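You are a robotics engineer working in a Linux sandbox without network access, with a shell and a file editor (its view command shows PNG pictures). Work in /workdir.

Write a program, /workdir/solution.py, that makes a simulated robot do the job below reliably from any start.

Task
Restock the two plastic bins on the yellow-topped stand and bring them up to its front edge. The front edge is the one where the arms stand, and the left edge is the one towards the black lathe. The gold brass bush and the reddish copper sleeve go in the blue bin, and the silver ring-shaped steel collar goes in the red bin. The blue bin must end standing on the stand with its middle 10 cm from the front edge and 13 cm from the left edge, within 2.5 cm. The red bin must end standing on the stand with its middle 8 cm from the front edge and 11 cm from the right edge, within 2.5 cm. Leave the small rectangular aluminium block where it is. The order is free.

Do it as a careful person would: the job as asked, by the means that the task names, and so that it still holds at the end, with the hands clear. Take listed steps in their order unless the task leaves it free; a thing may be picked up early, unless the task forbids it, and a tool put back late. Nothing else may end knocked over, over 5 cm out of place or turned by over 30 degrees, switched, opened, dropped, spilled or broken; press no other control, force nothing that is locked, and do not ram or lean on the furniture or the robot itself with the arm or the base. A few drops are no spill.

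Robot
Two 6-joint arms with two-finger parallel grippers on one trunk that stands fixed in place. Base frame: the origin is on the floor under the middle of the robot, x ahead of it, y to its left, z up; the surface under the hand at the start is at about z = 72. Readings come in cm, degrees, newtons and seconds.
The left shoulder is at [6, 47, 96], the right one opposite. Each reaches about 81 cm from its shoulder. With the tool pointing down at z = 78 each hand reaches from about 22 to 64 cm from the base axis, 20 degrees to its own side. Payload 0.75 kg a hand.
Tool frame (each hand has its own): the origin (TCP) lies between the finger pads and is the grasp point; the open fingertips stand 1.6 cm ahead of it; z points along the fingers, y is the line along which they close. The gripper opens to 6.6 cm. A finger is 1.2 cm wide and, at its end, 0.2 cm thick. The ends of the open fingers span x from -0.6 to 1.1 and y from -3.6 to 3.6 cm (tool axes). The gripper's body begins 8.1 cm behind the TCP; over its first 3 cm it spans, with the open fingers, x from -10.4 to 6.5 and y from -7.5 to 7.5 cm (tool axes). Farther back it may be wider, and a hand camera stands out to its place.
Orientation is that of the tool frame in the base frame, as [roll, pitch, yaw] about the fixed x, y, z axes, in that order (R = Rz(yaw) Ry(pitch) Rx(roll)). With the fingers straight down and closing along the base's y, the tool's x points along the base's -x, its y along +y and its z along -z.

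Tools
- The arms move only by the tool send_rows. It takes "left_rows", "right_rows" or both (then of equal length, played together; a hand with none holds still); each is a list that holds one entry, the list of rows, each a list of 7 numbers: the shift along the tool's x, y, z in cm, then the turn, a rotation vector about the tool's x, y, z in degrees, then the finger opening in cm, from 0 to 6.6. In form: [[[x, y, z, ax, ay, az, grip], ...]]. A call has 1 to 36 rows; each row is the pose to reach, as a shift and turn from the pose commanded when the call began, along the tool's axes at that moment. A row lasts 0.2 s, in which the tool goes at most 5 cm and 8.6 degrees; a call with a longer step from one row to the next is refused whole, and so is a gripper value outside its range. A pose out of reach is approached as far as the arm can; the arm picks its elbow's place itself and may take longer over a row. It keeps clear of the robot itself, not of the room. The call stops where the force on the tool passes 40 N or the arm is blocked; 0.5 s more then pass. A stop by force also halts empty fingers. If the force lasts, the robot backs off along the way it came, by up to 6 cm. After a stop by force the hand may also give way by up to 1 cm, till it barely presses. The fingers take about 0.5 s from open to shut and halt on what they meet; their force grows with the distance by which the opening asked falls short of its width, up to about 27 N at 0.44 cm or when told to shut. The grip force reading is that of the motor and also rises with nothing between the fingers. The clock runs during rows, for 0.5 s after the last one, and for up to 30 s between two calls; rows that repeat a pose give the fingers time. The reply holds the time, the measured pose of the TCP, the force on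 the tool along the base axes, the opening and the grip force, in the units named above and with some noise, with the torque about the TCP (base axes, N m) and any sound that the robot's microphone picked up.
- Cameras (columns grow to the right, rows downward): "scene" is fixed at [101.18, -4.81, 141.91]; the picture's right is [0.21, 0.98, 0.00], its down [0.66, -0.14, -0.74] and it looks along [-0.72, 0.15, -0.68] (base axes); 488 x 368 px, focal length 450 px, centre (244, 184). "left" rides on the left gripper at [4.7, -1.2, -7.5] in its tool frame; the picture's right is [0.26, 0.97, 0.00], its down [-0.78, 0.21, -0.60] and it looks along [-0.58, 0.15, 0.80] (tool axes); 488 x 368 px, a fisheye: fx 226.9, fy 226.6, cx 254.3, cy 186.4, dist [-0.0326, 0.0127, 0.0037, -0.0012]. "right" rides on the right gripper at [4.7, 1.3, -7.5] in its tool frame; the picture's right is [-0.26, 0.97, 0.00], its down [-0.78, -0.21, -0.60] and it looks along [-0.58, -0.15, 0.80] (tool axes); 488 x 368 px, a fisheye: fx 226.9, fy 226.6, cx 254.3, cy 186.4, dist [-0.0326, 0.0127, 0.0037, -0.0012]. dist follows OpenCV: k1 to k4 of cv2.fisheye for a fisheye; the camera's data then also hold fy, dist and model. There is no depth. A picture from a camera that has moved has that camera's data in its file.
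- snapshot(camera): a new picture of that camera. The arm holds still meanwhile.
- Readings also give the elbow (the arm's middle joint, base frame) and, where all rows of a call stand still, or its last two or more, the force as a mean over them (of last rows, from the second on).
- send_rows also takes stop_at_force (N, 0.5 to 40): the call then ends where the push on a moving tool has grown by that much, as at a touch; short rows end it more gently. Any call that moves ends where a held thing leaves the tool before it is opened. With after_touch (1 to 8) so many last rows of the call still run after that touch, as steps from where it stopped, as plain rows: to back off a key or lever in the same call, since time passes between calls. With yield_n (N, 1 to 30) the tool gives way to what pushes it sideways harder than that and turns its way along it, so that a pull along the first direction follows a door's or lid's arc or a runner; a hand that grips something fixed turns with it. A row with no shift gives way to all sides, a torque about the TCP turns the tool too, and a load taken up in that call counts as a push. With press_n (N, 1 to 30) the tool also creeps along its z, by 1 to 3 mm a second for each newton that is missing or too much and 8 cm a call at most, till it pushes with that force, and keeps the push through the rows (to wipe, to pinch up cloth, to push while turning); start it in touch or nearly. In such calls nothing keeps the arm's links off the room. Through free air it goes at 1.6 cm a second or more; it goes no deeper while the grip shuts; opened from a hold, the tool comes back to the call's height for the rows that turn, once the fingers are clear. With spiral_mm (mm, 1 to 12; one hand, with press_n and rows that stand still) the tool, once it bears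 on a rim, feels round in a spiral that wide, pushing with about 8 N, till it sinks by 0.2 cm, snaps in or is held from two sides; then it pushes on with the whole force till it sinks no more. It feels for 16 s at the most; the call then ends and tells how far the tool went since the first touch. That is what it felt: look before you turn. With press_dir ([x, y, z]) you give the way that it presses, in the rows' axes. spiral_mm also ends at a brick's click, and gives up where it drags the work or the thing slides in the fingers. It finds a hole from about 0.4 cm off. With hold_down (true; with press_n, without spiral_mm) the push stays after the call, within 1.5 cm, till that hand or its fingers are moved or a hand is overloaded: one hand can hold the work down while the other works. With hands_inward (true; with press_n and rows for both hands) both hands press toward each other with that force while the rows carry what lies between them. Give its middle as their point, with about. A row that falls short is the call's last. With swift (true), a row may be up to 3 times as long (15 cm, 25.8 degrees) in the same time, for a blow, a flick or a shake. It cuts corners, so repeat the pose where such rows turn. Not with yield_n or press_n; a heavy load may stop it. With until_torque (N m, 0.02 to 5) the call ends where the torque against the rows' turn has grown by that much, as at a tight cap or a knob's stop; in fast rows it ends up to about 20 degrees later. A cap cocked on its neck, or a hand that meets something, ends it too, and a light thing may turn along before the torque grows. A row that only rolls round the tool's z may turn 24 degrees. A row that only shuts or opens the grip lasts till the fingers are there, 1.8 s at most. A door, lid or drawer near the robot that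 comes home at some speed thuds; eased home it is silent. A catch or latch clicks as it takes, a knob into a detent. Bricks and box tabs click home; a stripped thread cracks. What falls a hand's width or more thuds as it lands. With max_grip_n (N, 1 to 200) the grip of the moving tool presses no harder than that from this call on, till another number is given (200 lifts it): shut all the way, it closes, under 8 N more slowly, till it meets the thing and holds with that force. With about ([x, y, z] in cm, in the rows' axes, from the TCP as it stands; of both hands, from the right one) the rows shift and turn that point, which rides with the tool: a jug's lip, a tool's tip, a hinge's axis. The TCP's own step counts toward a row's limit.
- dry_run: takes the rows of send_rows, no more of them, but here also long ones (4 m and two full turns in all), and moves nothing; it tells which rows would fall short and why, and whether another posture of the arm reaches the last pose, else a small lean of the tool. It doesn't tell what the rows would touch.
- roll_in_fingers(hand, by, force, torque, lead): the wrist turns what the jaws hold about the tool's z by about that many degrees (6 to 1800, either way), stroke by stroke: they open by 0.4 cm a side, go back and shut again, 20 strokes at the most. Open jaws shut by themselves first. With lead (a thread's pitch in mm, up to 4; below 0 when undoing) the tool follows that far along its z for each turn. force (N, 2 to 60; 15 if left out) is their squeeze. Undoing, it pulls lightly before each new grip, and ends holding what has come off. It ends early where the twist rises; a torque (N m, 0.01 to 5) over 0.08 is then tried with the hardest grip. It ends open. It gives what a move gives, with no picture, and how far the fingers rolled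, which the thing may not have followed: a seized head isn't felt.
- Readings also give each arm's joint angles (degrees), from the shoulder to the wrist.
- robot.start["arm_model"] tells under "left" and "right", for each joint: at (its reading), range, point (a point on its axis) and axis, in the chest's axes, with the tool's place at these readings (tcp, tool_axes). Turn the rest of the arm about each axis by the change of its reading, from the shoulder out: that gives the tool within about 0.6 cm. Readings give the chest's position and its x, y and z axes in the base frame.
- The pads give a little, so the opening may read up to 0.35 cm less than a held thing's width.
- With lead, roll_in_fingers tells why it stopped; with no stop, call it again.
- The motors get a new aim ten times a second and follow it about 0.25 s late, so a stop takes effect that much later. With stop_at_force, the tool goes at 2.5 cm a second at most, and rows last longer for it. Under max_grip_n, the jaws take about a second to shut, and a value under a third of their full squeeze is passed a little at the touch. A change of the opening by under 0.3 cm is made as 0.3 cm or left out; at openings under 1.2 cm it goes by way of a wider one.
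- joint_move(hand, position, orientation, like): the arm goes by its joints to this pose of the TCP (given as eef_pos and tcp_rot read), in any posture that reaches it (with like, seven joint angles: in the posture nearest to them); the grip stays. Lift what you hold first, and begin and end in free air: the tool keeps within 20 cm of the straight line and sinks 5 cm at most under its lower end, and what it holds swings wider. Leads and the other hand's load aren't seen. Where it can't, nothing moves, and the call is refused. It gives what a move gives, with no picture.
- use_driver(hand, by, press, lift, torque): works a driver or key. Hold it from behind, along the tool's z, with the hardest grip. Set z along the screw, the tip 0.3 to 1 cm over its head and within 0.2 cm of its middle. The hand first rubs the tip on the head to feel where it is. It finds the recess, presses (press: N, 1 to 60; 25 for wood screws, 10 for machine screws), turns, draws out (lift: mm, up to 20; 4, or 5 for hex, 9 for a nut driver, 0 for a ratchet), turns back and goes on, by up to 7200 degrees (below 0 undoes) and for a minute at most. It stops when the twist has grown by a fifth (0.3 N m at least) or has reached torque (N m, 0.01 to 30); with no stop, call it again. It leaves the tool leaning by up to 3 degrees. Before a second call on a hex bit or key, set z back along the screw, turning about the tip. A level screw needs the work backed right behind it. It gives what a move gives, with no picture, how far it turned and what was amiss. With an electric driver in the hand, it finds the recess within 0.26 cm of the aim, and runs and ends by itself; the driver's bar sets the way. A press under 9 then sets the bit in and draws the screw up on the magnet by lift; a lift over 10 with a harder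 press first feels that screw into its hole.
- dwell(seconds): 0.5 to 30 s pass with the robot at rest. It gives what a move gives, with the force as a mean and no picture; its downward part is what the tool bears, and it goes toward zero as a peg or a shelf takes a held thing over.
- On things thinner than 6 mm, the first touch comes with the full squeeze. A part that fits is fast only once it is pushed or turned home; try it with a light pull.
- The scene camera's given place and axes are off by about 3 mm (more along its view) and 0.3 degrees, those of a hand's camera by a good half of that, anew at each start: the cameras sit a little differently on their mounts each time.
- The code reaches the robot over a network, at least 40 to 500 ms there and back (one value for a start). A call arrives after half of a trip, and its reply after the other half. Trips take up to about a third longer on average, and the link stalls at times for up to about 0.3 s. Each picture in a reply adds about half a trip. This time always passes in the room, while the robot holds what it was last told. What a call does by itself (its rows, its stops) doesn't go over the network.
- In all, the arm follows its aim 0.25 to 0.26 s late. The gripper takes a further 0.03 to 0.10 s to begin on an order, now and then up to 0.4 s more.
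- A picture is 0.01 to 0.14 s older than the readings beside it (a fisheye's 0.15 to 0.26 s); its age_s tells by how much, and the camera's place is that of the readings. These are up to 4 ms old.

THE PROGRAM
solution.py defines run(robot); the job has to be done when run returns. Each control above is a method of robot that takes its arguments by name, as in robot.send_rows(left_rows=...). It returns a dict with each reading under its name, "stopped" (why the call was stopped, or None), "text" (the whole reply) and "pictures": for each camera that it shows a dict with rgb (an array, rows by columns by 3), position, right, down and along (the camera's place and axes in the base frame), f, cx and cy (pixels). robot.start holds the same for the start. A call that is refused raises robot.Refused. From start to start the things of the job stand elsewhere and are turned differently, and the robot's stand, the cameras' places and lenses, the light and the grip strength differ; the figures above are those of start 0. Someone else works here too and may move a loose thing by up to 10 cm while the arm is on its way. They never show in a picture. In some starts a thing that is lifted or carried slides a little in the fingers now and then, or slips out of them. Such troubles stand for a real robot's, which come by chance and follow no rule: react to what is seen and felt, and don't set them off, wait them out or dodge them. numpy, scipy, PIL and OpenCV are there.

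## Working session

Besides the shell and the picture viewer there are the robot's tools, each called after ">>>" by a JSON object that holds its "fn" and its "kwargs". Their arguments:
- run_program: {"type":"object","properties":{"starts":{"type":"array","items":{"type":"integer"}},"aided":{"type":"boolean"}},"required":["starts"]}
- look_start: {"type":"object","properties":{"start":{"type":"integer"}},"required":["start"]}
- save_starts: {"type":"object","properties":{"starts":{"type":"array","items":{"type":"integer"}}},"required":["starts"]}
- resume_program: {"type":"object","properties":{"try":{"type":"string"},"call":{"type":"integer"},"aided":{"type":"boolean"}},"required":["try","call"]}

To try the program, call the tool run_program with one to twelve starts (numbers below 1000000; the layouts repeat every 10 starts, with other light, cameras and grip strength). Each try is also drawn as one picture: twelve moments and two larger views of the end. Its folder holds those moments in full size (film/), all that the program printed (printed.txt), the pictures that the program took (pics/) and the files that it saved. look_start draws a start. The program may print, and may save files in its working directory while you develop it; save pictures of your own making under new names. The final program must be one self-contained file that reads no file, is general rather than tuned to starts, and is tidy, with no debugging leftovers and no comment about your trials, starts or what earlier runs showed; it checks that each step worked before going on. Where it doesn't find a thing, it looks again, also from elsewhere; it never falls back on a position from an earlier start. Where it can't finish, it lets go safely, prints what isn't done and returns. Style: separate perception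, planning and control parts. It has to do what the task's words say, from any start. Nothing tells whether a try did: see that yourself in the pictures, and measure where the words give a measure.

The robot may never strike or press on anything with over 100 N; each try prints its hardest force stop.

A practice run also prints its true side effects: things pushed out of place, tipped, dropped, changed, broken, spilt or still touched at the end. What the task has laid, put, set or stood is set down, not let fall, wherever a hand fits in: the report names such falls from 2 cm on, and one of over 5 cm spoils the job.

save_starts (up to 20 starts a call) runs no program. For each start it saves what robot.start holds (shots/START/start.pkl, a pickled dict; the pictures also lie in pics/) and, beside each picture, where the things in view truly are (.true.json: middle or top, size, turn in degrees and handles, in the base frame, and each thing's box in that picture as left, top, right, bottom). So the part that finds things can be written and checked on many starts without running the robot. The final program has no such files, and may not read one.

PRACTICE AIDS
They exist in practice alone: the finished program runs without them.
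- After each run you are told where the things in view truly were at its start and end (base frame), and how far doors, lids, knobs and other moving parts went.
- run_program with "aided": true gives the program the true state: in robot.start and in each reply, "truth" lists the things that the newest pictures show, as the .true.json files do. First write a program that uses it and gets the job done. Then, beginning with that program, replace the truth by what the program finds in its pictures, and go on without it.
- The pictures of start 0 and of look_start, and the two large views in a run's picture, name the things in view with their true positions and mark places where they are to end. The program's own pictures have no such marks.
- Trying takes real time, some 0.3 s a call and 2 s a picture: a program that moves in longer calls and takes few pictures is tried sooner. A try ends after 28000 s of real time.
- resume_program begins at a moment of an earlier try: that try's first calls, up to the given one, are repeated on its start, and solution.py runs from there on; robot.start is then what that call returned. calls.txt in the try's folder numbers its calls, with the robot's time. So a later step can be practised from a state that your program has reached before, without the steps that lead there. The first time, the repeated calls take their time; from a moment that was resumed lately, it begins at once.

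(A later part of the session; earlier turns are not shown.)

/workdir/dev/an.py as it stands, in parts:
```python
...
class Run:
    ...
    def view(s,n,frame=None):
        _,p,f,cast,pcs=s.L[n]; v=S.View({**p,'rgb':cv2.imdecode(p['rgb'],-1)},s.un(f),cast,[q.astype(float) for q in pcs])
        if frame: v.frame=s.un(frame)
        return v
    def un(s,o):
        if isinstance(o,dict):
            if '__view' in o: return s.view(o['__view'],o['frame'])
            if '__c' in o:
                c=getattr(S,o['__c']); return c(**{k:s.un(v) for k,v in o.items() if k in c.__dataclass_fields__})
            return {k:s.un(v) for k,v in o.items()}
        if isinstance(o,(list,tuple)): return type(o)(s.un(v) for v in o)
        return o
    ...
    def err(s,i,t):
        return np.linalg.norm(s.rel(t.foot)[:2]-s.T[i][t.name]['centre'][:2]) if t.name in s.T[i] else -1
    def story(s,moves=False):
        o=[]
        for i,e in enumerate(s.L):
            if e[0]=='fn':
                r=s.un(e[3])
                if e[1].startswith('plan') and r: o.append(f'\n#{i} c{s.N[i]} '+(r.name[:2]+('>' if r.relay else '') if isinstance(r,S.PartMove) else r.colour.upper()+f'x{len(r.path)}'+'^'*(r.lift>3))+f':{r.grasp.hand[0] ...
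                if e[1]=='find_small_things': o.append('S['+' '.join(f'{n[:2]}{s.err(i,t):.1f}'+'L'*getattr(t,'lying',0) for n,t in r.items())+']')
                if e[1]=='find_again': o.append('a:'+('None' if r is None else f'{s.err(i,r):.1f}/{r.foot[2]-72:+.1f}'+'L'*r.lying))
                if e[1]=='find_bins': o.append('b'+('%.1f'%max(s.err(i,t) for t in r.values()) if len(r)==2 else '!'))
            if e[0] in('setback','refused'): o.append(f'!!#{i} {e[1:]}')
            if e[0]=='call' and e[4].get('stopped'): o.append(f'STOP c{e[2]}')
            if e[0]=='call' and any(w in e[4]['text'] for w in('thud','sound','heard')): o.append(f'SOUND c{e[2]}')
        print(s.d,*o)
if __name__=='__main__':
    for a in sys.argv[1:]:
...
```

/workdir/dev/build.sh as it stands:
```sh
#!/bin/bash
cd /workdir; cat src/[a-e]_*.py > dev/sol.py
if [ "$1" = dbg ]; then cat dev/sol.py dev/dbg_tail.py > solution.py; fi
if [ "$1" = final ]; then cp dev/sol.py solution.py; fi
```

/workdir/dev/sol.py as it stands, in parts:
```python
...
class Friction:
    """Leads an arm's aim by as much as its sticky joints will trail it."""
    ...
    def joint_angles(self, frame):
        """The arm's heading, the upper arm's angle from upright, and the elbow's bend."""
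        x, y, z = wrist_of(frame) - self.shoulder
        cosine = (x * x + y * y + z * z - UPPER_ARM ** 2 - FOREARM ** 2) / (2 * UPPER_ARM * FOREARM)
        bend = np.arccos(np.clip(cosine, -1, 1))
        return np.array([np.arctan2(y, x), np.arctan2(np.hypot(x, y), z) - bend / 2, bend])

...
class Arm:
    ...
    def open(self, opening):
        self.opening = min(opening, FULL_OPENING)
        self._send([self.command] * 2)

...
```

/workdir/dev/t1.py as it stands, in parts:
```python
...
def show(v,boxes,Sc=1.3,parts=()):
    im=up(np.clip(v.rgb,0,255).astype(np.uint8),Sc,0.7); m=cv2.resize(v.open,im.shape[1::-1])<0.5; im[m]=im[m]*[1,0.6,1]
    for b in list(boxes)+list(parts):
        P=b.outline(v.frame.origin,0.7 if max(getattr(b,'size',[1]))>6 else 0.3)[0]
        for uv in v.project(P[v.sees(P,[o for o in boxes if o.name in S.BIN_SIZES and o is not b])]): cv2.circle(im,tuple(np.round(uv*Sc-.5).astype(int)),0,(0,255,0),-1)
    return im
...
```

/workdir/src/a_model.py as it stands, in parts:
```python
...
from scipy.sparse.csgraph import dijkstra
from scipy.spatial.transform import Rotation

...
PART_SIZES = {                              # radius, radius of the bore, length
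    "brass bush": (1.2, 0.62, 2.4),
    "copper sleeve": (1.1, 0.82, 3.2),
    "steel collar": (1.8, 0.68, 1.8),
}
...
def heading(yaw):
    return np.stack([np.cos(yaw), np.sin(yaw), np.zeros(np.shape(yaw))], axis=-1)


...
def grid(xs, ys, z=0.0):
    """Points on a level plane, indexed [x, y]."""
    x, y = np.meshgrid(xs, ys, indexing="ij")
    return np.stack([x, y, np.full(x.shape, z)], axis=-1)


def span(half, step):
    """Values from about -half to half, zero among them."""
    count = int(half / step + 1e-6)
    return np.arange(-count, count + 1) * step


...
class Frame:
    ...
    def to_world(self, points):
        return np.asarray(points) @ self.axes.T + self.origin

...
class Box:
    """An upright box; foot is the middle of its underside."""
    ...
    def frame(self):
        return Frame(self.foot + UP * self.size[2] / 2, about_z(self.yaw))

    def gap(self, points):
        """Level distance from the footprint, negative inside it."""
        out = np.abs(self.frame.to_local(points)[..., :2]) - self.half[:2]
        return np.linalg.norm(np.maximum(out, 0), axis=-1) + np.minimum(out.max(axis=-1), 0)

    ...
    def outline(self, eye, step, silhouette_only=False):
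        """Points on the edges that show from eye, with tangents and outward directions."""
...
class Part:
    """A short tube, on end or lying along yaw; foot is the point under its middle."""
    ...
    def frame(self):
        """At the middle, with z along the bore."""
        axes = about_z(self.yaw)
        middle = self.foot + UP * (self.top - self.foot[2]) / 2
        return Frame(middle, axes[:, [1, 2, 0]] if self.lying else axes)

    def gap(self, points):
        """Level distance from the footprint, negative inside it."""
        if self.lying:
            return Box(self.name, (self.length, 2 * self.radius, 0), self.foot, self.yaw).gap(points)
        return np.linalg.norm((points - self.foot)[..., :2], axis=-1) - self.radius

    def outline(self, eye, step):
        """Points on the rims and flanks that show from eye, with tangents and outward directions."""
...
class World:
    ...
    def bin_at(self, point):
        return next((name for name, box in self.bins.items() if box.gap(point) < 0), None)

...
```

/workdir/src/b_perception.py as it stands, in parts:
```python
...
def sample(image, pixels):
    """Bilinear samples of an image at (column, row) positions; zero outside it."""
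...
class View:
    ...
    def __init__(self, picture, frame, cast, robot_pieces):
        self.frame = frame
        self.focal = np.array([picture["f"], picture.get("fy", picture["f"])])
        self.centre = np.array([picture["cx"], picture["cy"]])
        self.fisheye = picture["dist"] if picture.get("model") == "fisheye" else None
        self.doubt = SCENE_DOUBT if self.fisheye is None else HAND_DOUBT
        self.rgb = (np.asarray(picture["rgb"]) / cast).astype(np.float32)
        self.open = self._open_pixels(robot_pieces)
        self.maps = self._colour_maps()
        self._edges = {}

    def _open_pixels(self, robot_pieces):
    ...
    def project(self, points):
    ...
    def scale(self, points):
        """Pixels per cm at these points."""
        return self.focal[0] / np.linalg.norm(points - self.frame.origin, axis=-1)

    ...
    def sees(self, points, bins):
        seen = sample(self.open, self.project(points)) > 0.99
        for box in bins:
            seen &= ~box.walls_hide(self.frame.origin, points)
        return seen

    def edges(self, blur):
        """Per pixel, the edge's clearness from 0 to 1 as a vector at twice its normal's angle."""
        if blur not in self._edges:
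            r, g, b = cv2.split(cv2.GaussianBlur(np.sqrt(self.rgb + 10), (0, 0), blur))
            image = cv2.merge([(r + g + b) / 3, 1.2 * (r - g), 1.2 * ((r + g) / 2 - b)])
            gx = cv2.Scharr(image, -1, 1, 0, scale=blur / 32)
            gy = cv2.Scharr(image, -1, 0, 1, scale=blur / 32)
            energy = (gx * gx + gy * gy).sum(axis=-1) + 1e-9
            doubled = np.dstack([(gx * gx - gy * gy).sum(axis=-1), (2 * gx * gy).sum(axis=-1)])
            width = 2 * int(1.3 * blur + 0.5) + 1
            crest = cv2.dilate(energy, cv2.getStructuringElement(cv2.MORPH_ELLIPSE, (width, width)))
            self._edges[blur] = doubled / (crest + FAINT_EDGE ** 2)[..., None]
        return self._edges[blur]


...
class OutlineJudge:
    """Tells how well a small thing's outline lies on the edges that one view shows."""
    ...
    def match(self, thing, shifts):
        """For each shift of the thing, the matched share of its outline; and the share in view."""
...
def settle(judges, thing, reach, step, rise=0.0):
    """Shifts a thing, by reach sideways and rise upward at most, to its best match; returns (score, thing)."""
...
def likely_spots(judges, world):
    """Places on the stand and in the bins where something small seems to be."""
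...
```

>>> {"fn": "run_program", "kwargs": {"starts": [1,2,4,5,6,7,8,9], "aided": true}}

```text
start 1: the program ran to its end; ended at 319 s after 226 calls; force stops 0; side effects: none; picture: runs/005_start1/film.png
truly, at the start (base frame, cm): brass bush middle [36.9, 21.1, 73.2], turned 155.0 degrees; tray top [50.5, 2.1, 72.4], turned 0.0 degrees; copper sleeve middle [30.2, 25.0, 73.6], turned -59.0 degrees; steel collar middle [42.7, 15.9, 72.9], turned 105.0 degrees; tray top [55.7, 28.8, 72.4], turned 0.0 degrees; parts bin middle [50.5, 2.1, 76.0], turned 0.0 degrees; yellow stand top top [45.0, 10.0, 72.0], turned -90.0 degrees; parts bin middle [55.7, 28.8, 75.5], turned 0.0 degrees; aluminium block middle [61.0, 16.2, 73.0], turned -90.0 degrees
truly, at the end (base frame, cm): brass bush middle [31.4, 21.1, 73.6], turned -178.0 degrees; tray top [35.2, 22.2, 72.4], turned -1.0 degrees; copper sleeve middle [33.9, 26.4, 74.0], turned -105.0 degrees; steel collar middle [32.4, -3.9, 73.3], turned 178.0 degrees; tray top [32.4, -4.1, 72.4], turned -1.0 degrees; parts bin middle [35.2, 22.2, 76.0], turned -1.0 degrees; yellow stand top top [45.0, 10.0, 72.0], turned -90.0 degrees; parts bin middle [32.4, -4.1, 75.5], turned -1.0 degrees
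Looking again: the brass bush isn't where it was seen
Both bins are stocked and stand at the front edge.

start 2: the program ran to its end; ended at 262 s after 189 calls; force stops 0; side effects: none; picture: runs/005_start2/film.png
truly, at the start (base frame, cm): brass bush middle [27.5, -1.6, 73.2], turned -146.0 degrees; tray top [56.4, -11.1, 72.4], turned 0.0 degrees; copper sleeve middle [36.4, 3.2, 73.6], turned -113.0 degrees; steel collar middle [43.6, -7.5, 72.9], turned 119.0 degrees; tray top [54.6, 15.0, 72.4], turned 0.0 degrees; parts bin middle [56.4, -11.1, 76.0], turned 0.0 degrees; yellow stand top top [45.0, 5.0, 72.0], turned -90.0 degrees; parts bin middle [54.6, 15.0, 75.5], turned 0.0 degrees
truly, at the end (base frame, cm): brass bush middle [32.5, 13.4, 73.6], turned 155.0 degrees; tray top [35.3, 16.8, 72.4], turned 1.0 degrees; copper sleeve middle [32.2, 19.2, 74.0], turned -171.0 degrees; steel collar middle [33.2, -8.3, 73.3], turned 165.0 degrees; parts bin middle [35.3, 16.8, 76.0], turned 1.0 degrees; yellow stand top top [45.0, 5.0, 72.0], turned -90.0 degrees; parts bin middle [32.9, -9.0, 75.5], turned 0.0 degrees
Both bins are stocked and stand at the front edge.

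start 4: the program ran to its end; ended at 335 s after 256 calls; force stops 0; side effects: none; picture: runs/005_start4/film.png
truly, at the start (base frame, cm): brass bush middle [39.2, 27.2, 73.2], turned -110.0 degrees; tray top [62.2, -9.9, 72.4], turned 0.0 degrees; copper sleeve middle [42.4, 5.5, 73.6], turned -138.0 degrees; steel collar middle [39.7, -8.0, 72.9], turned -133.0 degrees; tray top [62.1, 20.6, 72.4], turned 0.0 degrees; parts bin middle [62.2, -9.9, 76.0], turned 0.0 degrees; yellow stand top top [50.0, 5.0, 72.0], turned -90.0 degrees; parts bin middle [62.1, 20.6, 75.5], turned 0.0 degrees; aluminium block middle [62.3, 6.5, 73.0], turned -90.0 degrees
truly, at the end (base frame, cm): brass bush middle [38.8, 21.4, 73.6], turned -158.0 degrees; tray top [39.9, 16.9, 72.4], turned 0.0 degrees; copper sleeve middle [36.2, 14.0, 74.0], turned 179.0 degrees; steel collar middle [38.3, -8.4, 73.3], turned -74.0 degrees; tray top [37.7, -8.9, 72.4], turned -1.0 degrees; parts bin middle [39.9, 16.9, 76.0], turned 0.0 degrees; yellow stand top top [50.0, 5.0, 72.0], turned -90.0 degrees; parts bin middle [37.7, -8.9, 75.5], turned -1.0 degrees
Looking again: the brass bush isn't where it was seen
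Both bins are stocked and stand at the front edge.

start 5: the program ran to its end; ended at 353 s after 239 calls; force stops 0; side effects: none; picture: runs/005_start5/film.png
truly, at the start (base frame, cm): brass bush middle [37.8, 5.9, 73.2], turned 27.0 degrees; tray top [57.4, -12.8, 72.4], turned 0.0 degrees; copper sleeve middle [31.9, -4.2, 73.6], turned -80.0 degrees; steel collar middle [39.2, -12.9, 72.9], turned 148.0 degrees; tray top [62.4, 20.3, 72.4], turned 0.0 degrees; parts bin middle [57.4, -12.8, 76.0], turned 0.0 degrees; yellow stand top top [50.0, 5.0, 72.0], turned -90.0 degrees; parts bin middle [62.4, 20.3, 75.5], turned 0.0 degrees
truly, at the end (base frame, cm): brass bush middle [39.1, 19.2, 73.6], turned 10.0 degrees; tray top [40.2, 17.1, 72.4], turned 0.0 degrees; copper sleeve middle [37.4, 14.0, 74.0], turned -140.0 degrees; steel collar middle [38.2, -9.0, 73.3], turned -153.0 degrees; parts bin middle [40.2, 17.1, 76.0], turned 0.0 degrees; yellow stand top top [50.0, 5.0, 72.0], turned -90.0 degrees; parts bin middle [38.1, -9.1, 75.5], turned -1.0 degrees
Both bins are stocked and stand at the front edge.

start 6: the program ran to its end; ended at 364 s after 233 calls; force stops 0; side effects: none; picture: runs/005_start6/film.png
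truly, at the start (base frame, cm): brass bush middle [36.4, 4.1, 73.2], turned -125.0 degrees; tray top [58.9, -14.5, 72.4], turned 0.0 degrees; copper sleeve middle [43.9, 7.9, 73.6], turned -29.0 degrees; steel collar middle [30.9, -11.8, 72.9], turned 64.0 degrees; tray top [57.9, 12.5, 72.4], turned 0.0 degrees; parts bin middle [58.9, -14.5, 76.0], turned 0.0 degrees; yellow stand top top [45.0, -5.0, 72.0], turned -90.0 degrees; parts bin middle [57.9, 12.5, 75.5], turned 0.0 degrees; aluminium block middle [61.0, -0.6, 73.0], turned -90.0 degrees
truly, at the end (base frame, cm): brass bush middle [43.6, -14.9, 73.6], turned 179.0 degrees; tray top [46.5, -11.3, 72.4], turned 2.0 degrees; copper sleeve middle [43.9, 7.9, 73.6], turned -29.0 degrees; steel collar middle [30.9, -11.8, 72.9], turned 64.0 degrees; tray top [57.9, 12.5, 72.4], turned 0.0 degrees; parts bin middle [46.5, -11.3, 76.0], turned 2.0 degrees; yellow stand top top [45.0, -5.0, 72.0], turned -90.0 degrees; parts bin middle [57.9, 12.5, 75.5], turned 0.0 degrees
Looking again: the right hand doesn't get at the copper sleeve
Looking again: the right hand doesn't get at the copper sleeve
Looking again: the right hand doesn't get at the copper sleeve
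Looking again: the right hand doesn't get at the copper sleeve
Looking again: the right hand doesn't get at the copper sleeve
Looking again: the right hand doesn't get at the copper sleeve
Looking again: the right hand doesn't get at the copper sleeve
Looking again: the right hand doesn't get at the copper sleeve
Looking again: the right hand doesn't get at the copper sleeve
Looking again: the right hand doesn't get at the copper sleeve
Looking again: the right hand doesn't get at the copper sleeve
Looking again: the right hand doesn't get at the copper sleeve
Looking again: the right hand doesn't get at the copper sleeve
Looking again: the right hand doesn't get at the copper sleeve
Not done: the copper sleeve isn't in the blue bin, the steel collar isn't in the red bin, the blue bin isn't at its place, the red bin isn't at its place

start 7: the program ran to its end; ended at 390 s after 262 calls; force stops 0; side effects: none; picture: runs/005_start7/film.png
truly, at the start (base frame, cm): brass bush middle [27.5, 3.6, 73.2], turned 10.0 degrees; tray top [53.9, -2.9, 72.4], turned 0.0 degrees; copper sleeve middle [22.9, 18.4, 73.6], turned 143.0 degrees; steel collar middle [35.5, 3.1, 72.9], turned 140.0 degrees; tray top [55.4, 22.6, 72.4], turned 0.0 degrees; parts bin middle [53.9, -2.9, 76.0], turned 0.0 degrees; yellow stand top top [40.0, 5.0, 72.0], turned -90.0 degrees; parts bin middle [55.4, 22.6, 75.5], turned 0.0 degrees; aluminium block middle [56.0, 10.9, 73.0], turned -90.0 degrees
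truly, at the end (base frame, cm): brass bush middle [29.2, 20.6, 73.6], turned -44.0 degrees; tray top [29.9, 17.0, 72.4], turned -1.0 degrees; copper sleeve middle [27.5, 15.7, 74.0], turned 154.0 degrees; steel collar middle [27.2, -8.7, 73.3], turned -160.0 degrees; tray top [27.6, -9.0, 72.4], turned 1.0 degrees; parts bin middle [29.9, 17.0, 76.0], turned -1.0 degrees; yellow stand top top [40.0, 5.0, 72.0], turned -90.0 degrees; parts bin middle [27.6, -9.0, 75.5], turned 1.0 degrees
Both bins are stocked and stand at the front edge.

start 8: the program ran to its end; ended at 349 s after 222 calls; force stops 0; side effects: none; picture: runs/005_start8/film.png
truly, at the start (base frame, cm): brass bush middle [34.7, 11.6, 73.2], turned -144.0 degrees; tray top [54.0, -3.6, 72.4], turned 0.0 degrees; copper sleeve middle [39.3, 7.1, 73.6], turned -163.0 degrees; steel collar middle [41.1, 13.2, 72.9], turned 27.0 degrees; tray top [57.0, 25.4, 72.4], turned 0.0 degrees; parts bin middle [54.0, -3.6, 76.0], turned 0.0 degrees; yellow stand top top [45.0, 10.0, 72.0], turned -90.0 degrees; parts bin middle [57.0, 25.4, 75.5], turned 0.0 degrees; aluminium block middle [57.5, 11.5, 73.0], turned -90.0 degrees
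truly, at the end (base frame, cm): brass bush middle [36.6, 19.3, 73.6], turned 178.0 degrees; tray top [35.5, 22.1, 72.4], turned 0.0 degrees; copper sleeve middle [32.3, 18.8, 74.0], turned 123.0 degrees; steel collar middle [32.9, -4.0, 73.3], turned -4.0 degrees; tray top [33.2, -4.3, 72.4], turned -1.0 degrees; parts bin middle [35.5, 22.1, 76.0], turned 0.0 degrees; yellow stand top top [45.0, 10.0, 72.0], turned -90.0 degrees; parts bin middle [33.2, -4.3, 75.5], turned -1.0 degrees
Both bins are stocked and stand at the front edge.

start 9: the program ran to its end; ended at 418 s after 258 calls; force stops 0; side effects: none; picture: runs/005_start9/film.png
truly, at the start (base frame, cm): brass bush middle [27.8, 27.5, 73.2], turned -135.0 degrees; tray top [47.7, -11.6, 72.4], turned 0.0 degrees; copper sleeve middle [28.8, 11.3, 73.6], turned 177.0 degrees; steel collar middle [23.1, 3.0, 72.9], turned -100.0 degrees; tray top [50.2, 20.9, 72.4], turned 0.0 degrees; parts bin middle [47.7, -11.6, 76.0], turned 0.0 degrees; yellow stand top top [40.0, 5.0, 72.0], turned -90.0 degrees; parts bin middle [50.2, 20.9, 75.5], turned 0.0 degrees; aluminium block middle [56.0, 9.0, 73.0], turned -90.0 degrees
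truly, at the end (base frame, cm): brass bush middle [30.5, 19.7, 73.6], turned 119.0 degrees; tray top [29.9, 16.9, 72.4], turned 0.0 degrees; copper sleeve middle [26.4, 13.6, 74.0], turned 103.0 degrees; steel collar middle [27.5, -8.8, 73.3], turned -101.0 degrees; tray top [28.1, -9.1, 72.4], turned 1.0 degrees; parts bin middle [29.9, 16.9, 76.0], turned 0.0 degrees; yellow stand top top [40.0, 5.0, 72.0], turned -90.0 degrees; parts bin middle [28.1, -9.1, 75.5], turned 1.0 degrees
Looking again: the blue bin isn't where it was seen
Looking again: the brass bush isn't in the blue bin
Looking again: the brass bush isn't where it was seen
Both bins are stocked and stand at the front edge.
```

```bash
cd /workdir && python - <<'E'
s=open('dev/an.py').read()
s=s.replace("""o.append('S['+' '.join(f'{n[:2]}{s.err(i,t):.1f}'+'L'*getattr(t,'lying',0) for n,t in r.items())+']')""","""o.append(f'{"S" if len(e[2][0])>1 else "I"}{len(r)}'+''.join(f'[#{i} {n[:2]}{s.err(i,t):.1f}'+'L'*getattr(t,'lying',0)+']' for n,t in r.items() if s.err(i,t)>0.8 or getattr(t,'lying',0)))""")
s=s.replace("""o.append('b'+('%.1f'%max(s.err(i,t) for t in r.values()) if len(r)==2 else '!'))""","""m=max(s.err(i,t) for t in r.values()) if len(r)==2 else 99; o+=[f'#{i}b{m:.1f}']*bool(m>0.7)""")
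s=s.replace("""o.append('a:'+('None' if r is None else f'{s.err(i,r):.1f}/{r.foot[2]-72:+.1f}'+'L'*r.lying))""","""o.append('a'+('None' if r is None else f'#{i}:{s.err(i,r):.1f}'*bool(s.err(i,r)>0.7 or r.lying)+'L'*r.lying))""")
s=s.replace("o.append(f'!!#{i} {e[1:]}')","o.append(f'!!#{i} {e[-1][4:50]}')").replace("f'\\n#{i} c{s.N[i]} '","f'| #{i} '")
open('dev/an.py','w').write(s)
E
python dev/an.py '005*' | cut -c1-1000
cat > dev/lag.py <<'E'
from an import *
# residual joint lag by direction, and largest forces
rows=[]
for d in sorted(glob.glob('/workdir/runs/'+sys.argv[1])):
    r=Run(d.split('/')[-1]); res={}; B={}; Z=[];F=0
    for i,e in enumerate(r.L):
        if e[0]=='move':
            aim,cmd,rd=map(r.un,e[3:6]); f=S.Friction(e[1]); dq=(f.joint_angles(rd)-f.joint_angles(aim))/S.DEG
            if e[8]>0:
                for j in range(3):
                    if e[6][j] in(0,1): res.setdefault((j,int(e[6][j])),[]).append(dq[j])
            Z.append((e[8]==0,*(rd.origin-aim.origin)))
        if e[0]=='bias':
            for h,(b,_) in e[1].items(): B.setdefault(h,[]).append(np.r_[b[:3],b[3:]/S.DEG])
    Z=np.array(Z)
    print(r.d,*[f'{k[0]}{k[1]}:{np.mean(v):+.2f}±{np.std(v):.2f}' for k,v in sorted(res.items())],'z free',np.percentile(Z[Z[:,0]==0,3],[0,50,100]),'held',np.percentile(Z[Z[:,0]==1,3],[0,50,100]))
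    print('    ',*[h[0]+np.array2string(np.mean(b,0),precision=1)+'±'+np.array2string(np.std(b,0),precision=1) for h,b in sorted(B.items())])
E
cd dev; python lag.py '00[45]*'
```

```text
005_start1 S4 | #21 st:L~0 c0.1 a a a S4 | #77 BLUEx2:L~0 c11.0 #99b0.9 #106b0.9 #118b0.8 S4 | #136 co:L~0 c0.0 a a a S4 | #192 br:L~0 c0.0 a aNone !!#213 brass bush isn't where it was seen S4 | #229 br:L~0 c0.0 a a a S4 | #286 BLUEx2:L~0 c10.0 S4 | #346 BLUEx1:L~0 c10.0 S4 | #406 REDx4:L~0 c10.0 S3 | #466 BLUEx1:L~0 c10.0 S3 I3[#537 st21.9L] I3[#548 co33.9L]
005_start2 S4 | #21 br:R~0 c0.0 a a a S4 | #77 st:L~32 c2.0 a a a a S4 | #139 BLUEx1:R~0 c10.0 S4 | #198 co:R~8 c0.5 a a a S4 | #255 BLUEx3:R~12 c12.0 S4 | #315 REDx6:L~12 c11.0 S4 | #375 BLUEx1:L~0 c10.0 S4 I3 I3[#457 co35.4L]
005_start4 S4 | #21 REDx1:L~0 c10.0 S4 | #80 st:L~24 c1.6 a a a S4 | #136 BLUEx1:R~12 c11.0 S4 | #195 co:R~16 c1.3 a a a S4 | #251 BLUEx2:R~0 c10.0 S4 | #310 br:L~0 c0.0 a aNone !!#331 brass bush isn't where it was seen S3 S4 | #360 br:L~0 c0.0 a a a S4 | #417 BLUEx3:L~0 c10.0 S2 | #477 REDx3:L~12 c12.0 S3 | #537 BLUEx1:L~0 c10.0 S2 I4[#608 st19.4L] I3[#619 co37.1L]
005_start5 S4 | #21 co:R~0 c0.0 a a a a S4 | #83 REDx1:L~0 c10.0 S4 | #142 st:L~32 c2.2 a a a S4 | #198 BLUEx2:R~0 c10.0 S4 | #257 br:R~16 c1.0 a a a S4 | #314 BLUEx1:R~0 c10.0 S4 | #374 REDx3:L~0 c10.0 S4 | #434 BLUEx3:L~22 c14.0 #446b0.8 #456b0.8 #463b0.8 S4 | #494 REDx1:R~0 c10.0 S4 I4[#565 st22.3L] I4[#576 br24.3L][#576 co35.9L]
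005_start6 S3 S3[#33 br25.4L] S4 | #47 br:R~8 c0.5 a a a a S4 | #109 BLUEx3:R~0 c10.0 S4 | #168 co:R~24 c2.3 a !!#183 right hand doesn't get at the copper sleeve S4 | #199 co:R~24 c2.3 a !!#214 right hand doesn't get at the copper sleeve S4 | #230 co:R~24 c2.3 a !!#245 right hand doesn't get at the copper sleeve S4 | #261 co:R~24 c2.3 a !!#276 right hand doesn't get at the copper sleeve S4 | #292 co:R~24 c2.3 a !!#307 right hand doesn't get at the copper sleeve S4 | #323 co:R~24 c2.3 a !!#338 right hand doesn't get at the copper sleeve S4 | #354 co:R~24 c2.3 a !!#369 right hand doesn't get at the copper sleeve S4 | #385 co:R~24 c2.3 a !!#400 right hand doesn't get at the copper sleeve S4 | #416 co:R~24 c2.3 a !!#431 right hand doesn't get at the copper sleeve S4 | #447 co:R~24 c2.3 a !!#462 right hand doesn't get at the copper sleeve S4 | #478 co:R~24 c2.3 a !!#493 right hand doesn't get at the copper sleeve S4 | #509 co:R~24 c2.3 a !!#524 right hand doesn't get at the copper sleeve S4
005_start7 S4 | #21 st:L~0 c0.0 a a a S4 | #77 BLUEx3:R~12 c11.0 S4 | #136 br:L~0 c0.2 a a a S4 | #192 co:L~-24 c1.7 a a a S4 | #249 BLUEx2:L~0 c11.0 S4 | #309 BLUEx2:L~0 c11.0 S4 | #369 BLUEx2:L~0 c11.0 S4 | #429 BLUEx2:L~0 c11.0 S4 | #489 REDx5:L~0 c11.0 S4 | #549 BLUEx3:L~0 c11.0 S4 I4[#620 st19.9L][#620 bl37.7] I3[#631 co34.1L]
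005_start8 S4 | #21 st:L~0 c0.3 a a a S4 | #77 BLUEx1:R~12 c11.0 S4 | #148 co:R~16 c1.3 a a a S4 | #204 BLUEx1:R~0 c10.0 S4 | #263 br:R~24 c2.0 a a a S4 | #320 BLUEx1:L~0 c11.0 S3 | #380 REDx3:L~0 c11.0 S3 | #452 BLUEx1:L~0 c10.0 S4 I3 I3[#534 br31.8L]
005_start9 S4[#20 co26.9L] | #21 st:L~-16 c1.2 a a a S4[#76 co27.1L] | #77 BLUEx1:R~0 c10.0 !!#91 blue bin isn't where it was seen S4[#106 br16.2][#106 co27.5L] | #107 br:R~16 c1.1 a#121:15.7 a#127:15.5 a#133:15.6 a#139:15.5 S4[#168 br35.5L] | #170 REDx3:L~0 c10.0 S4[#240 br35.9L] | #242 BLUEx5:L~12 c12.0 S3[#300 br15.1] | #302 REDx1:R~0 c10.0 S3[#360 br15.2] I3[#373 st20.2L] I3[#384 br41.0L] !!#385 brass bush isn't in the blue bin S4[#398 br36.7L] | #399 br:L~16 c4.0 aNone !!#414 brass bush isn't where it was seen S4 | #430 BLUEx2:L~0 c10.0 S4 | #489 br:L~-24 c2.0 a a a a S4 | #552 BLUEx1:L~0 c10.0 S4 I4[#623 st20.0L][#623 bl37.5] I4[#634 br29.8L][#634 co38.0L]
004_start0 00:+0.06±0.11 01:-0.01±0.11 10:+0.00±0.15 11:-0.00±0.22 20:+0.03±0.22 21:-0.05±0.34 z free [-0.31 -0.01  0.29] held [-0.83 -0.16  0.08]
     l[-0.3 -0.2 -0.2 -1.5  1.3  2.6]±[ 0.1  0.1  0.2  0.8  0.9  0.6] r[-0.2 -0.1 -0.1  0.2  0.1 -1.1]±[ 0.3  0.1  0.1  0.2  0.8  0.1]
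004_start3 00:+0.08±0.14 01:-0.01±0.21 10:+0.00±0.24 11:-0.00±0.27 20:-0.05±0.32 21:-0.07±0.46 z free [-0.43  0.01  0.64] held [-0.88 -0.18  0.23]
     l[-0.5 -0.0  0.5  0.6 -0.1  0.6]±[ 0.3  0.3  0.1  0.6  0.4  0.4] r[-0.3 -0.1 -0.0  1.0  1.4  1.1]±[ 0.1  0.2  0.1  0.5  0.4  0.8]
005_start1 00:+0.03±0.17 01:+0.03±0.18 10:-0.07±0.19 11:+0.07±0.24 20:-0.04±0.23 21:+0.01±0.43 z free [-0.25  0.01  0.21] held [-0.86 -0.21  0.13]
     l[ 0.2 -0.5  0.2 -1.8  0.8  2.2]±[ 0.1  0.2  0.2  0.7  0.7  0.6] r[-0.3 -0.4  0.2  2.7  2.9 -4.0]±[ 0.1  0.1  0.2  0.4  0.7  0.5]
005_start2 00:+0.01±0.16 01:-0.01±0.14 10:-0.00±0.23 11:+0.11±0.34 20:-0.09±0.21 21:-0.21±0.60 z free [-0.27  0.02  0.32] held [-0.87 -0.27  0.66]
     l[-0.1 -0.2  0.1  1.0 -0.4  1.1]±[ 0.2  0.1  0.1  0.7  0.5  0.6] r[-0.0 -0.1 -0.2 -2.4 -1.3 -0.3]±[ 0.2  0.1  0.2  0.4  0.6  0.8]
005_start4 00:+0.00±0.10 01:-0.02±0.15 10:-0.02±0.17 11:+0.23±0.21 20:-0.06±0.21 21:-0.14±0.34 z free [-0.30 -0.00  0.22] held [-1.20 -0.25  0.33]
     l[-0.2 -0.2  0.1 -0.2  1.2 -1.2]±[ 0.1  0.2  0.1  0.6  0.5  0.4] r[ 0.2 -0.4 -0.3 -0.6  1.1  1.0]±[ 0.2  0.3  0.1  0.4  0.5  0.3]
005_start5 00:+0.01±0.16 01:-0.03±0.16 10:+0.10±0.27 11:+0.03±0.32 20:-0.11±0.35 21:-0.10±0.54 z free [-0.68 -0.06  0.32] held [-1.06 -0.29  0.78]
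     l[-0.2  0.1  0.1  1.3  1.4  2.6]±[ 0.2  0.2  0.2  0.3  0.7  0.5] r[-0.4  0.2 -0.1  1.0  0.8 -3.1]±[ 0.3  0.2  0.2  0.3  0.7  0.4]
005_start6 00:-0.03±0.18 01:+0.04±0.14 10:+0.06±0.38 11:+0.19±0.30 20:-0.02±0.45 21:-0.33±0.77 z free [-0.44 -0.02  0.44] held [-0.92 -0.25  0.07]
     l[-0.4 -0.7  0.0 -0.4 -1.0 -3.4]±[ 0.2  0.2  0.1  0.3  0.3  0.2] r[-0.3  0.2 -0.3 -1.4 -1.6  0.5]±[ 0.1  0.2  0.1  0.7  0.5  0.3]
005_start7 00:+0.03±0.12 01:-0.01±0.12 10:-0.05±0.19 11:+0.09±0.23 20:-0.03±0.22 21:-0.12±0.41 z free [-0.25  0.02  0.30] held [-1.09 -0.29  0.45]
     l[-0.0 -0.3 -0.1  0.2 -0.7 -0.5]±[ 0.2  0.1  0.1  0.6  0.5  0.4] r[-0.4  0.2  0.2  1.3  2.1 -2.0]±[ 0.3  0.2  0.2  0.2  0.4  0.5]
005_start8 00:+0.02±0.23 01:+0.02±0.22 10:-0.14±0.33 11:+0.18±0.26 20:+0.08±0.40 21:-0.14±0.66 z free [-0.32  0.03  0.41] held [-1.21 -0.18  0.35]
     l[-0.4 -0.9 -0.1 -5.4  0.8  2.8]±[ 0.3  0.1  0.2  0.6  1.2  1.4] r[-0.4  0.1  0.1  1.4 -0.2 -3.2]±[ 0.3  0.2  0.3  0.8  0.9  0.4]
005_start9 00:+0.03±0.16 01:+0.00±0.20 10:-0.09±0.27 11:+0.15±0.34 20:+0.06±0.38 21:-0.11±0.54 z free [-0.36 -0.03  0.57] held [-0.95 -0.28  0.43]
     l[-0.8 -0.6  0.2 -3.2 -1.3  3.0]±[ 0.3  0.2  0.2  0.7  0.7  0.7] r[-0.3  0.2 -0.1 -0.5  0.6 -2.6]±[ 0.3  0.2  0.2  0.2  0.7  0.3]
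```

```bash
cd /workdir/dev && cat >> an.py <<'E'
def crop(v,t,n=110,cm=4.0,draw=True):
    c=v.project(t.frame.origin); s=n/2/(cm*v.scale(t.foot)); M=np.array([[s,0,n/2-s*(c[0]-.5)],[0,s,n/2-s*(c[1]-.5)]])
    im=cv2.warpAffine((255*(np.clip(v.rgb[...,::-1],0,255)/255)**.7).astype(np.uint8),M,(n,n),flags=cv2.INTER_CUBIC)
    m=cv2.warpAffine(v.open,M,(n,n))<.5; im[m]=im[m]*[1,.75,1]
    if draw:
        for uv in (v.project(t.outline(v.frame.origin,.5)[0])-c)*s+n/2: cv2.circle(im,tuple(np.clip(uv,-9,999).round().astype(int)),0,(0,255,0),-1)
    return im
def label(im,t): cv2.putText(im,t,(1,9),0,.33,(255,255,255),1,cv2.LINE_AA); return im
def sheet(ims,cols,f):
    ims=list(ims); ims+=[ims[0]*0]*(-len(ims)%cols); cv2.imwrite('/workdir/v/'+f,np.vstack([np.hstack(ims[k:k+cols]) for k in range(0,len(ims),cols)]))
E
python - <<'E'
s=open('an.py').read(); i=s.index("if __name__"); j=s.index("def crop"); open('an.py','w').write(s[:i]+s[j:]+s[i:j])
E
cat > /tmp/a.py <<'E'
import sys; sys.path.insert(0,'/workdir/dev')
from an import *
ims=[]
for d,idx in (('005_start9',(20,106,300,623,634)),('005_start6',(33,)),('004_start0',(106,)),('005_start7',(620,631)),('005_start5',(565,576))):
    r=Run(d)
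    for i in idx:
        e=r.L[i]; V,W=r.un(e[2]); J=[S.OutlineJudge(v,W) for v in V]
        for n,t in r.un(e[3]).items():
            if r.err(i,t)>1 or getattr(t,'lying',0) or (i==20):
                for j in J: ims.append(label(crop(j.view,t),f'{d[-1]}#{i}{n[:2]} {100*S.settle(J,t,0,1)[0]:.0f} {100*S.settle([j],t,0,1)[0]:.0f}'))
sheet(ims,9,'a.png')
r=Run('005_start9'); V,W=r.un(r.L[20][2]); sheet([show(v,[W.stand,*W.bins.values()],1.0,r.un(r.L[20][3]).values()) for v in V],3,'b.png')
E
python /tmp/a.py
```

```text
(no output)
```

View /workdir/v/a.png

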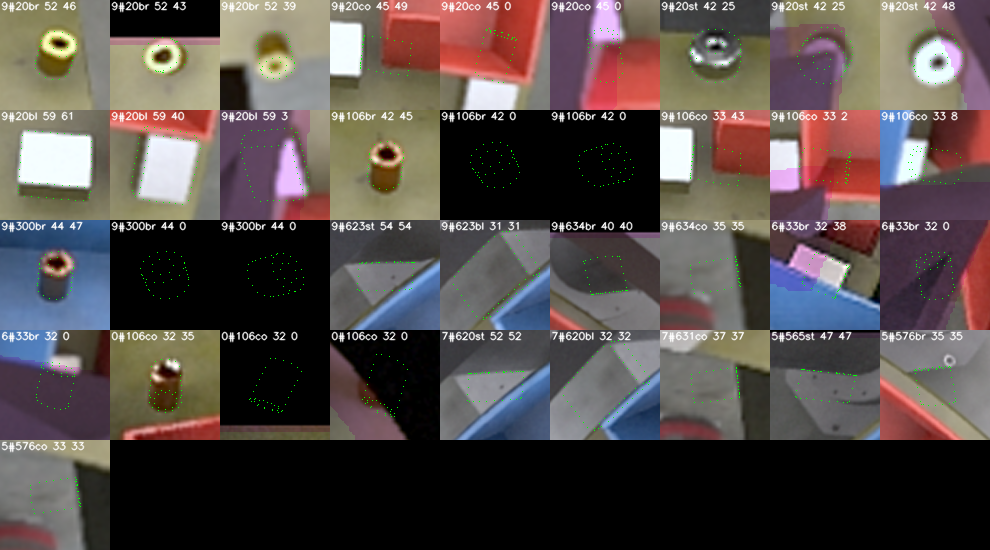

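View /workdir/v/b.png

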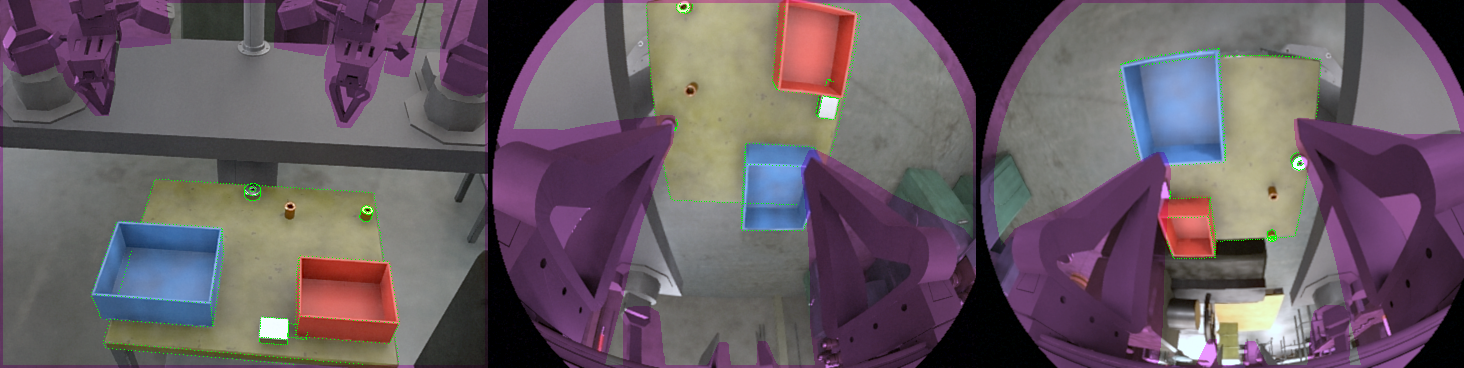

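```bash
cd /workdir && cat > dev/ed.py <<'E'
A,B,C,D,E=['/workdir/src/'+n+'.py' for n in('a_model','b_perception','c_planning','d_control','e_job')]
def sub(f,a,b,n=1):
    s=open(f).read(); assert s.count(a)>=1 and (n==0 or s.count(a)==1),(f,s.count(a),a); open(f,'w').write(s.replace(a,b))
def between(f,a,b,new):
    s=open(f).read(); i=s.index(a); j=len(s) if b is None else s.index(b,i); open(f,'w').write(s[:i]+new+s[j:])
E
cd dev && python - <<'X'
from ed import *
sub(A,"from scipy.spatial.transform","from scipy.spatial import ConvexHull\nfrom scipy.spatial.transform")
sub(B,'''            r, g, b = cv2.split(cv2.GaussianBlur(np.sqrt(self.rgb + 10), (0, 0), blur))
            image = cv2.merge([(r + g + b) / 3, 1.2 * (r - g), 1.2 * ((r + g) / 2 - b)])
''','''            image = cv2.GaussianBlur(self.tones, (0, 0), blur)
''')
sub(B,'''        self.open = self._open_pixels(robot_pieces)
''','''        r, g, b = cv2.split(np.sqrt(self.rgb + 10))
        self.tones = cv2.merge([(r + g + b) / 3, 1.2 * (r - g), 1.2 * ((r + g) / 2 - b)])
        self.open = self._open_pixels(robot_pieces)
''')
X
./build.sh; cat > feat.py <<'E'
from an import *
from multiprocessing import Pool
cv2.setNumThreads(1)
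def region(j,t):
    v=j.view; P=t.outline(v.frame.origin,0.25)[0]; seen=v.sees(P,j.bins)
    if seen.mean()<0.3: return None
    px=v.project(P[seen]); sc=v.scale(t.foot); eq=S.ConvexHull(px,qhull_options='QJ').equations
    cells=px.mean(0)+S.grid(S.span(4,.16),S.span(4,.16)).reshape(-1,3)[:,:2]*sc
    cells=cells[S.sample(v.open,cells)>.99]
    dep=(cells@eq[:,:2].T+eq[:,2]).max(1)/sc
    a=S.sample(v.tones,cells[dep<-.1]); b=S.sample(v.tones,cells[(dep>.35)&(dep<.9)])
    if len(a)<10 or len(b)<10: return None
    dist=np.percentile(np.linalg.norm(a[:,None]-b[None],axis=-1),10,axis=1)
    o=dict(sc=sc,seen=seen.mean(),dist=dist.astype(np.float16),rgb=S.sample(v.rgb,cells[dep<-.1]).astype(np.float16))
    if isinstance(t,S.Part):
        r,bo,l=S.PART_SIZES[t.name]; R=t.frame.to_world(S.heading(np.arange(24)*np.pi/12)*(r+bo)/2+S.UP*l/2); o['ring']=S.sample(v.rgb,v.project(R))
    return o
def work(d):
    r=Run(d); out=[]; last=None
    for i,e in enumerate(r.L):
        if e[0]!='fn' or e[1] not in('find_small_things','find_again') or (d=='005_start6' and i>230): continue
        a=r.un(e[2]); W=a[1]; V=a[0] if e[1][5]=='s' else [a[0]]; J=[S.OutlineJudge(v,W) for v in V]
        spots=S.likely_spots(J,W) if e[1][5]=='s' else [np.r_[a[2].foot[:2],72]]
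        for k,sp in enumerate(spots):
            yaws=np.arange(8)*np.pi/8
            for G in [[S.Box('block',S.BLOCK_SIZE,sp,y) for y in yaws]]+[[S.Part(n,sp)] for n in S.PART_SIZES]+[[S.Part(n,sp,y,True) for y in yaws] for n in S.PART_SIZES]:
                _,t=max((S.settle(J,g,2.0,.2) for g in G),key=lambda f:f[0])
                s,t=max((S.settle(J,replace(t,yaw=t.yaw+u),.3,.06) for u in (S.span(10*S.DEG,5*S.DEG) if len(G)>1 else [0])),key=lambda f:f[0])
                er,n=min((r.err(i,replace(t,name=n)),n) for n in [*S.PART_SIZES,'block'] if n in r.T[i])
                out.append(dict(d=d,i=i,k=k,mode='A' if e[1][5]=='a' else 'S' if len(V)>1 else 'I',t=t,s=s,er=er,n=n,inbin=W.bin_at(t.foot),off=W.stand.gap(t.foot),wall=min(abs(b.gap(t.foot)) for b in W.bins.values()),
                    reg=[region(j,t) for j in J],m=[(j.view.scale(t.foot),*[float(x[0]) for x in j.match(t,np.zeros((1,3)))]) for j in J]))
    return out
if __name__=='__main__':
    ds=[d.split('/')[-1] for d in sorted(glob.glob('/workdir/runs/'+sys.argv[1]))]
    with Pool(2) as p: pickle.dump(sum(p.map(work,ds,1),[]),open('/workdir/dev/feat.pkl','wb'))
E
export OMP_NUM_THREADS=1 OPENBLAS_NUM_THREADS=1; time python feat.py '00[45]*'
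cat > /tmp/a.py <<'E'
import sys; sys.path.insert(0,'/workdir/dev')
from an import *
F=pickle.load(open('/workdir/dev/feat.pkl','rb'))
def fill(f,lo=0.5,hi=1.5):
    R=[r for r in f['reg'] if r]; 
    return sum(r['sc']*r['seen']*np.clip((r['dist'].astype(float)-lo)/(hi-lo),0,1).mean() for r in R)/(sum(r['sc']*r['seen'] for r in R)+1e-6)
pc=lambda v:np.percentile(v,[0,3,50,97,100]) if len(v) else None
for m in 'SIA':
  for n in [*S.PART_SIZES,'block']:
    G=[f for f in F if f['mode']==m and f['t'].name==n==f['n'] and f['er']<.8 and not getattr(f['t'],'lying',0)]
    if G: print(m,n[:2],len(G),'edge',pc([f['s'] for f in G]),'fill',pc([fill(f) for f in G]),'prod',pc([f['s']*fill(f) for f in G]))
  G=[f for f in F if f['mode']==m and (f['er']>2 or (f['n']=='block')!=(f['t'].name=='block')and f['n']=='block') and f['off']<0 and f['wall']>.8 and f['s']>.15]
  if G: print(m,'xx',len(G),'edge',pc([f['s'] for f in G]),'fill',pc([fill(f) for f in G]),'prod',pc([f['s']*fill(f) for f in G]))
for ib in (0,1):
  for n in S.PART_SIZES:
    G=[f for f in F if bool(f['inbin'])==ib and f['t'].name==n==f['n'] and f['er']<.8 and not f['t'].lying and any(f['reg'])]
    for key in('rgb','ring'):
      c=np.array([sum(r['sc']*r['seen']**2*((r['rgb'].astype(float)*np.clip(r['dist'].astype(float)-.5,0,1)[:,None]).mean(0) if key=='rgb' else r['ring'].mean(0)) for r in f['reg'] if r) for f in G])+1e-6
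      print(ib,n[:2],key,len(G),'red',pc((c[:,0]-c[:,1])/c.mean(1)),'yel',pc((c[:,1]-c[:,2])/c.mean(1)),'hue',pc(np.degrees(np.arctan2(c[:,0]-c[:,1],c[:,1]-c[:,2]))).round().astype(int))
E
python /tmp/a.py
```

```text
S br 84 edge [ 0.24  0.31  0.52  0.61  0.62] fill [ 0.00  0.84  0.99  1.00  1.00] prod [ 0.00  0.26  0.50  0.60  0.62]
S co 98 edge [ 0.27  0.31  0.41  0.57  0.60] fill [ 0.86  0.88  0.99  1.00  1.00] prod [ 0.24  0.30  0.40  0.57  0.59]
S st 92 edge [ 0.28  0.41  0.55  0.62  0.62] fill [ 0.82  0.89  0.97  1.00  1.00] prod [ 0.28  0.37  0.53  0.61  0.62]
S bl 296 edge [ 0.25  0.34  0.53  0.62  0.64] fill [ 0.35  0.85  0.94  0.98  0.99] prod [ 0.13  0.28  0.50  0.59  0.63]
S xx 1442 edge [ 0.15  0.15  0.20  0.31  0.47] fill [ 0.00  0.02  0.20  0.62  0.94] prod [ 0.00  0.00  0.04  0.15  0.44]
I br 9 edge [ 0.57  0.58  0.60  0.64  0.65] fill [ 0.99  0.99  1.00  1.00  1.00] prod [ 0.57  0.57  0.60  0.64  0.65]
I co 10 edge [ 0.49  0.50  0.57  0.62  0.63] fill [ 0.91  0.92  1.00  1.00  1.00] prod [ 0.44  0.46  0.57  0.62  0.63]
I st 11 edge [ 0.46  0.46  0.52  0.57  0.58] fill [ 0.99  0.99  1.00  1.00  1.00] prod [ 0.46  0.46  0.52  0.57  0.58]
I bl 32 edge [ 0.27  0.33  0.49  0.59  0.59] fill [ 0.00  0.00  0.90  0.99  0.99] prod [ 0.00  0.00  0.45  0.58  0.58]
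I xx 215 edge [ 0.15  0.15  0.20  0.36  0.58] fill [ 0.00  0.00  0.24  0.92  1.00] prod [ 0.00  0.00  0.05  0.22  0.33]
A br 34 edge [ 0.28  0.31  0.51  0.56  0.56] fill [ 0.81  0.91  0.99  1.00  1.00] prod [ 0.23  0.30  0.51  0.56  0.56]
A co 32 edge [ 0.32  0.36  0.51  0.61  0.61] fill [ 0.98  0.98  1.00  1.00  1.00] prod [ 0.32  0.35  0.51  0.61  0.61]
A st 28 edge [ 0.31  0.33  0.43  0.51  0.52] fill [ 0.35  0.37  0.89  0.98  0.99] prod [ 0.13  0.14  0.38  0.50  0.51]
A xx 11 edge [ 0.15  0.15  0.19  0.33  0.34] fill [ 0.00  0.07  0.44  0.66  0.67] prod [ 0.00  0.01  0.09  0.19  0.19]
0 br rgb 72 red [ 0.03  0.10  0.28  0.38  0.40] yel [ 0.35  0.43  0.60  0.69  0.90] hue [  5  12  24  30  32]
0 br ring 72 red [-0.06  0.01  0.23  0.44  0.47] yel [ 0.24  0.31  0.52  0.75  0.78] hue [-14   1  24  32  34]
0 co rgb 67 red [ 0.39  0.44  0.53  0.77  0.81] yel [ 0.25  0.27  0.39  0.52  0.56] hue [ 44  47  54  61  64]
0 co ring 67 red [ 0.22  0.23  0.33  0.55  0.70] yel [ 0.16  0.18  0.26  0.33  0.36] hue [ 37  40  54  63  65]
0 st rgb 49 red [-0.06 -0.05  0.01  0.07  0.07] yel [-0.13 -0.10  0.01  0.06  0.07] hue [-178 -175   48  174  180]
0 st ring 49 red [-0.14 -0.10  0.00  0.05  0.07] yel [-0.31 -0.21 -0.02  0.03  0.06] hue [-178 -176   60  175  177]
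1 br rgb 53 red [-0.03 -0.02  0.12  0.23  0.33] yel [ 0.24  0.24  0.35  0.52  0.58] hue [-8 -5 18 29 35]
1 br ring 53 red [-0.05 -0.02  0.15  0.30  0.34] yel [ 0.20  0.21  0.33  0.58  0.60] hue [-14  -5  20  34  41]
1 co rgb 73 red [ 0.14  0.15  0.28  0.38  0.43] yel [-0.29 -0.18 -0.04  0.07  0.11] hue [  75   78   98  140  154]
1 co ring 73 red [ 0.02  0.12  0.25  0.38  0.39] yel [-0.34 -0.24 -0.02  0.10  0.14] hue [  70   72   95  153  177]
1 st rgb 82 red [ 0.00  0.01  0.12  0.32  0.70] yel [-0.13 -0.10  0.01  0.09  0.10] hue [  63   72   87  172  177]
1 st ring 82 red [-0.07 -0.06  0.03  0.23  0.92] yel [-0.15 -0.12  0.00  0.09  0.11] hue [-176 -166   70  165  179]
real	1m59.220s
user	3m36.742s
sys	0m0.533s
```

```bash
cd /workdir/dev && cat > /tmp/b.py <<'E'
exec(open('/tmp/a.py').read().split('pc=')[0])
from functools import lru_cache
R=lru_cache(1)(Run)
G=[f for f in F if f['t'].name==f['n'] and f['er']<.8 and not getattr(f['t'],'lying',0) and f['s']*fill(f)<.25 and f['n']!='block']
H=[f for f in F if (f['er']>2 or (f['n']=='block')!=(f['t'].name=='block')and f['n']=='block') and f['off']<0 and f['wall']>.8 and f['s']*fill(f)>.19 and f['er']>2.6]
print(len(G),len(H)); ims=[]; seen=set()
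for tag,X in(('T',G),('F',H)):
  for f in X:
    if (tag,f['d'],f['i']) in seen: continue
    seen.add((tag,f['d'],f['i']))
    r=R(f['d']); a=r.un(r.L[f['i']][2]); V=a[0] if isinstance(a[0],list) else [a[0]]
    k=int(np.argmax([m[0]*m[2] for m in f['m']]))
    ims.append(label(crop(V[k],f['t'],130),f"{tag}{f['d'][-1]}#{f['i']}{f['t'].name[:2]} {100*f['s']:.0f} {100*fill(f):.0f} {100*f['m'][k][2]:.0f}"))
sheet(ims[:40],8,'a.png')
E
python /tmp/b.py
```

```text
8 10
```

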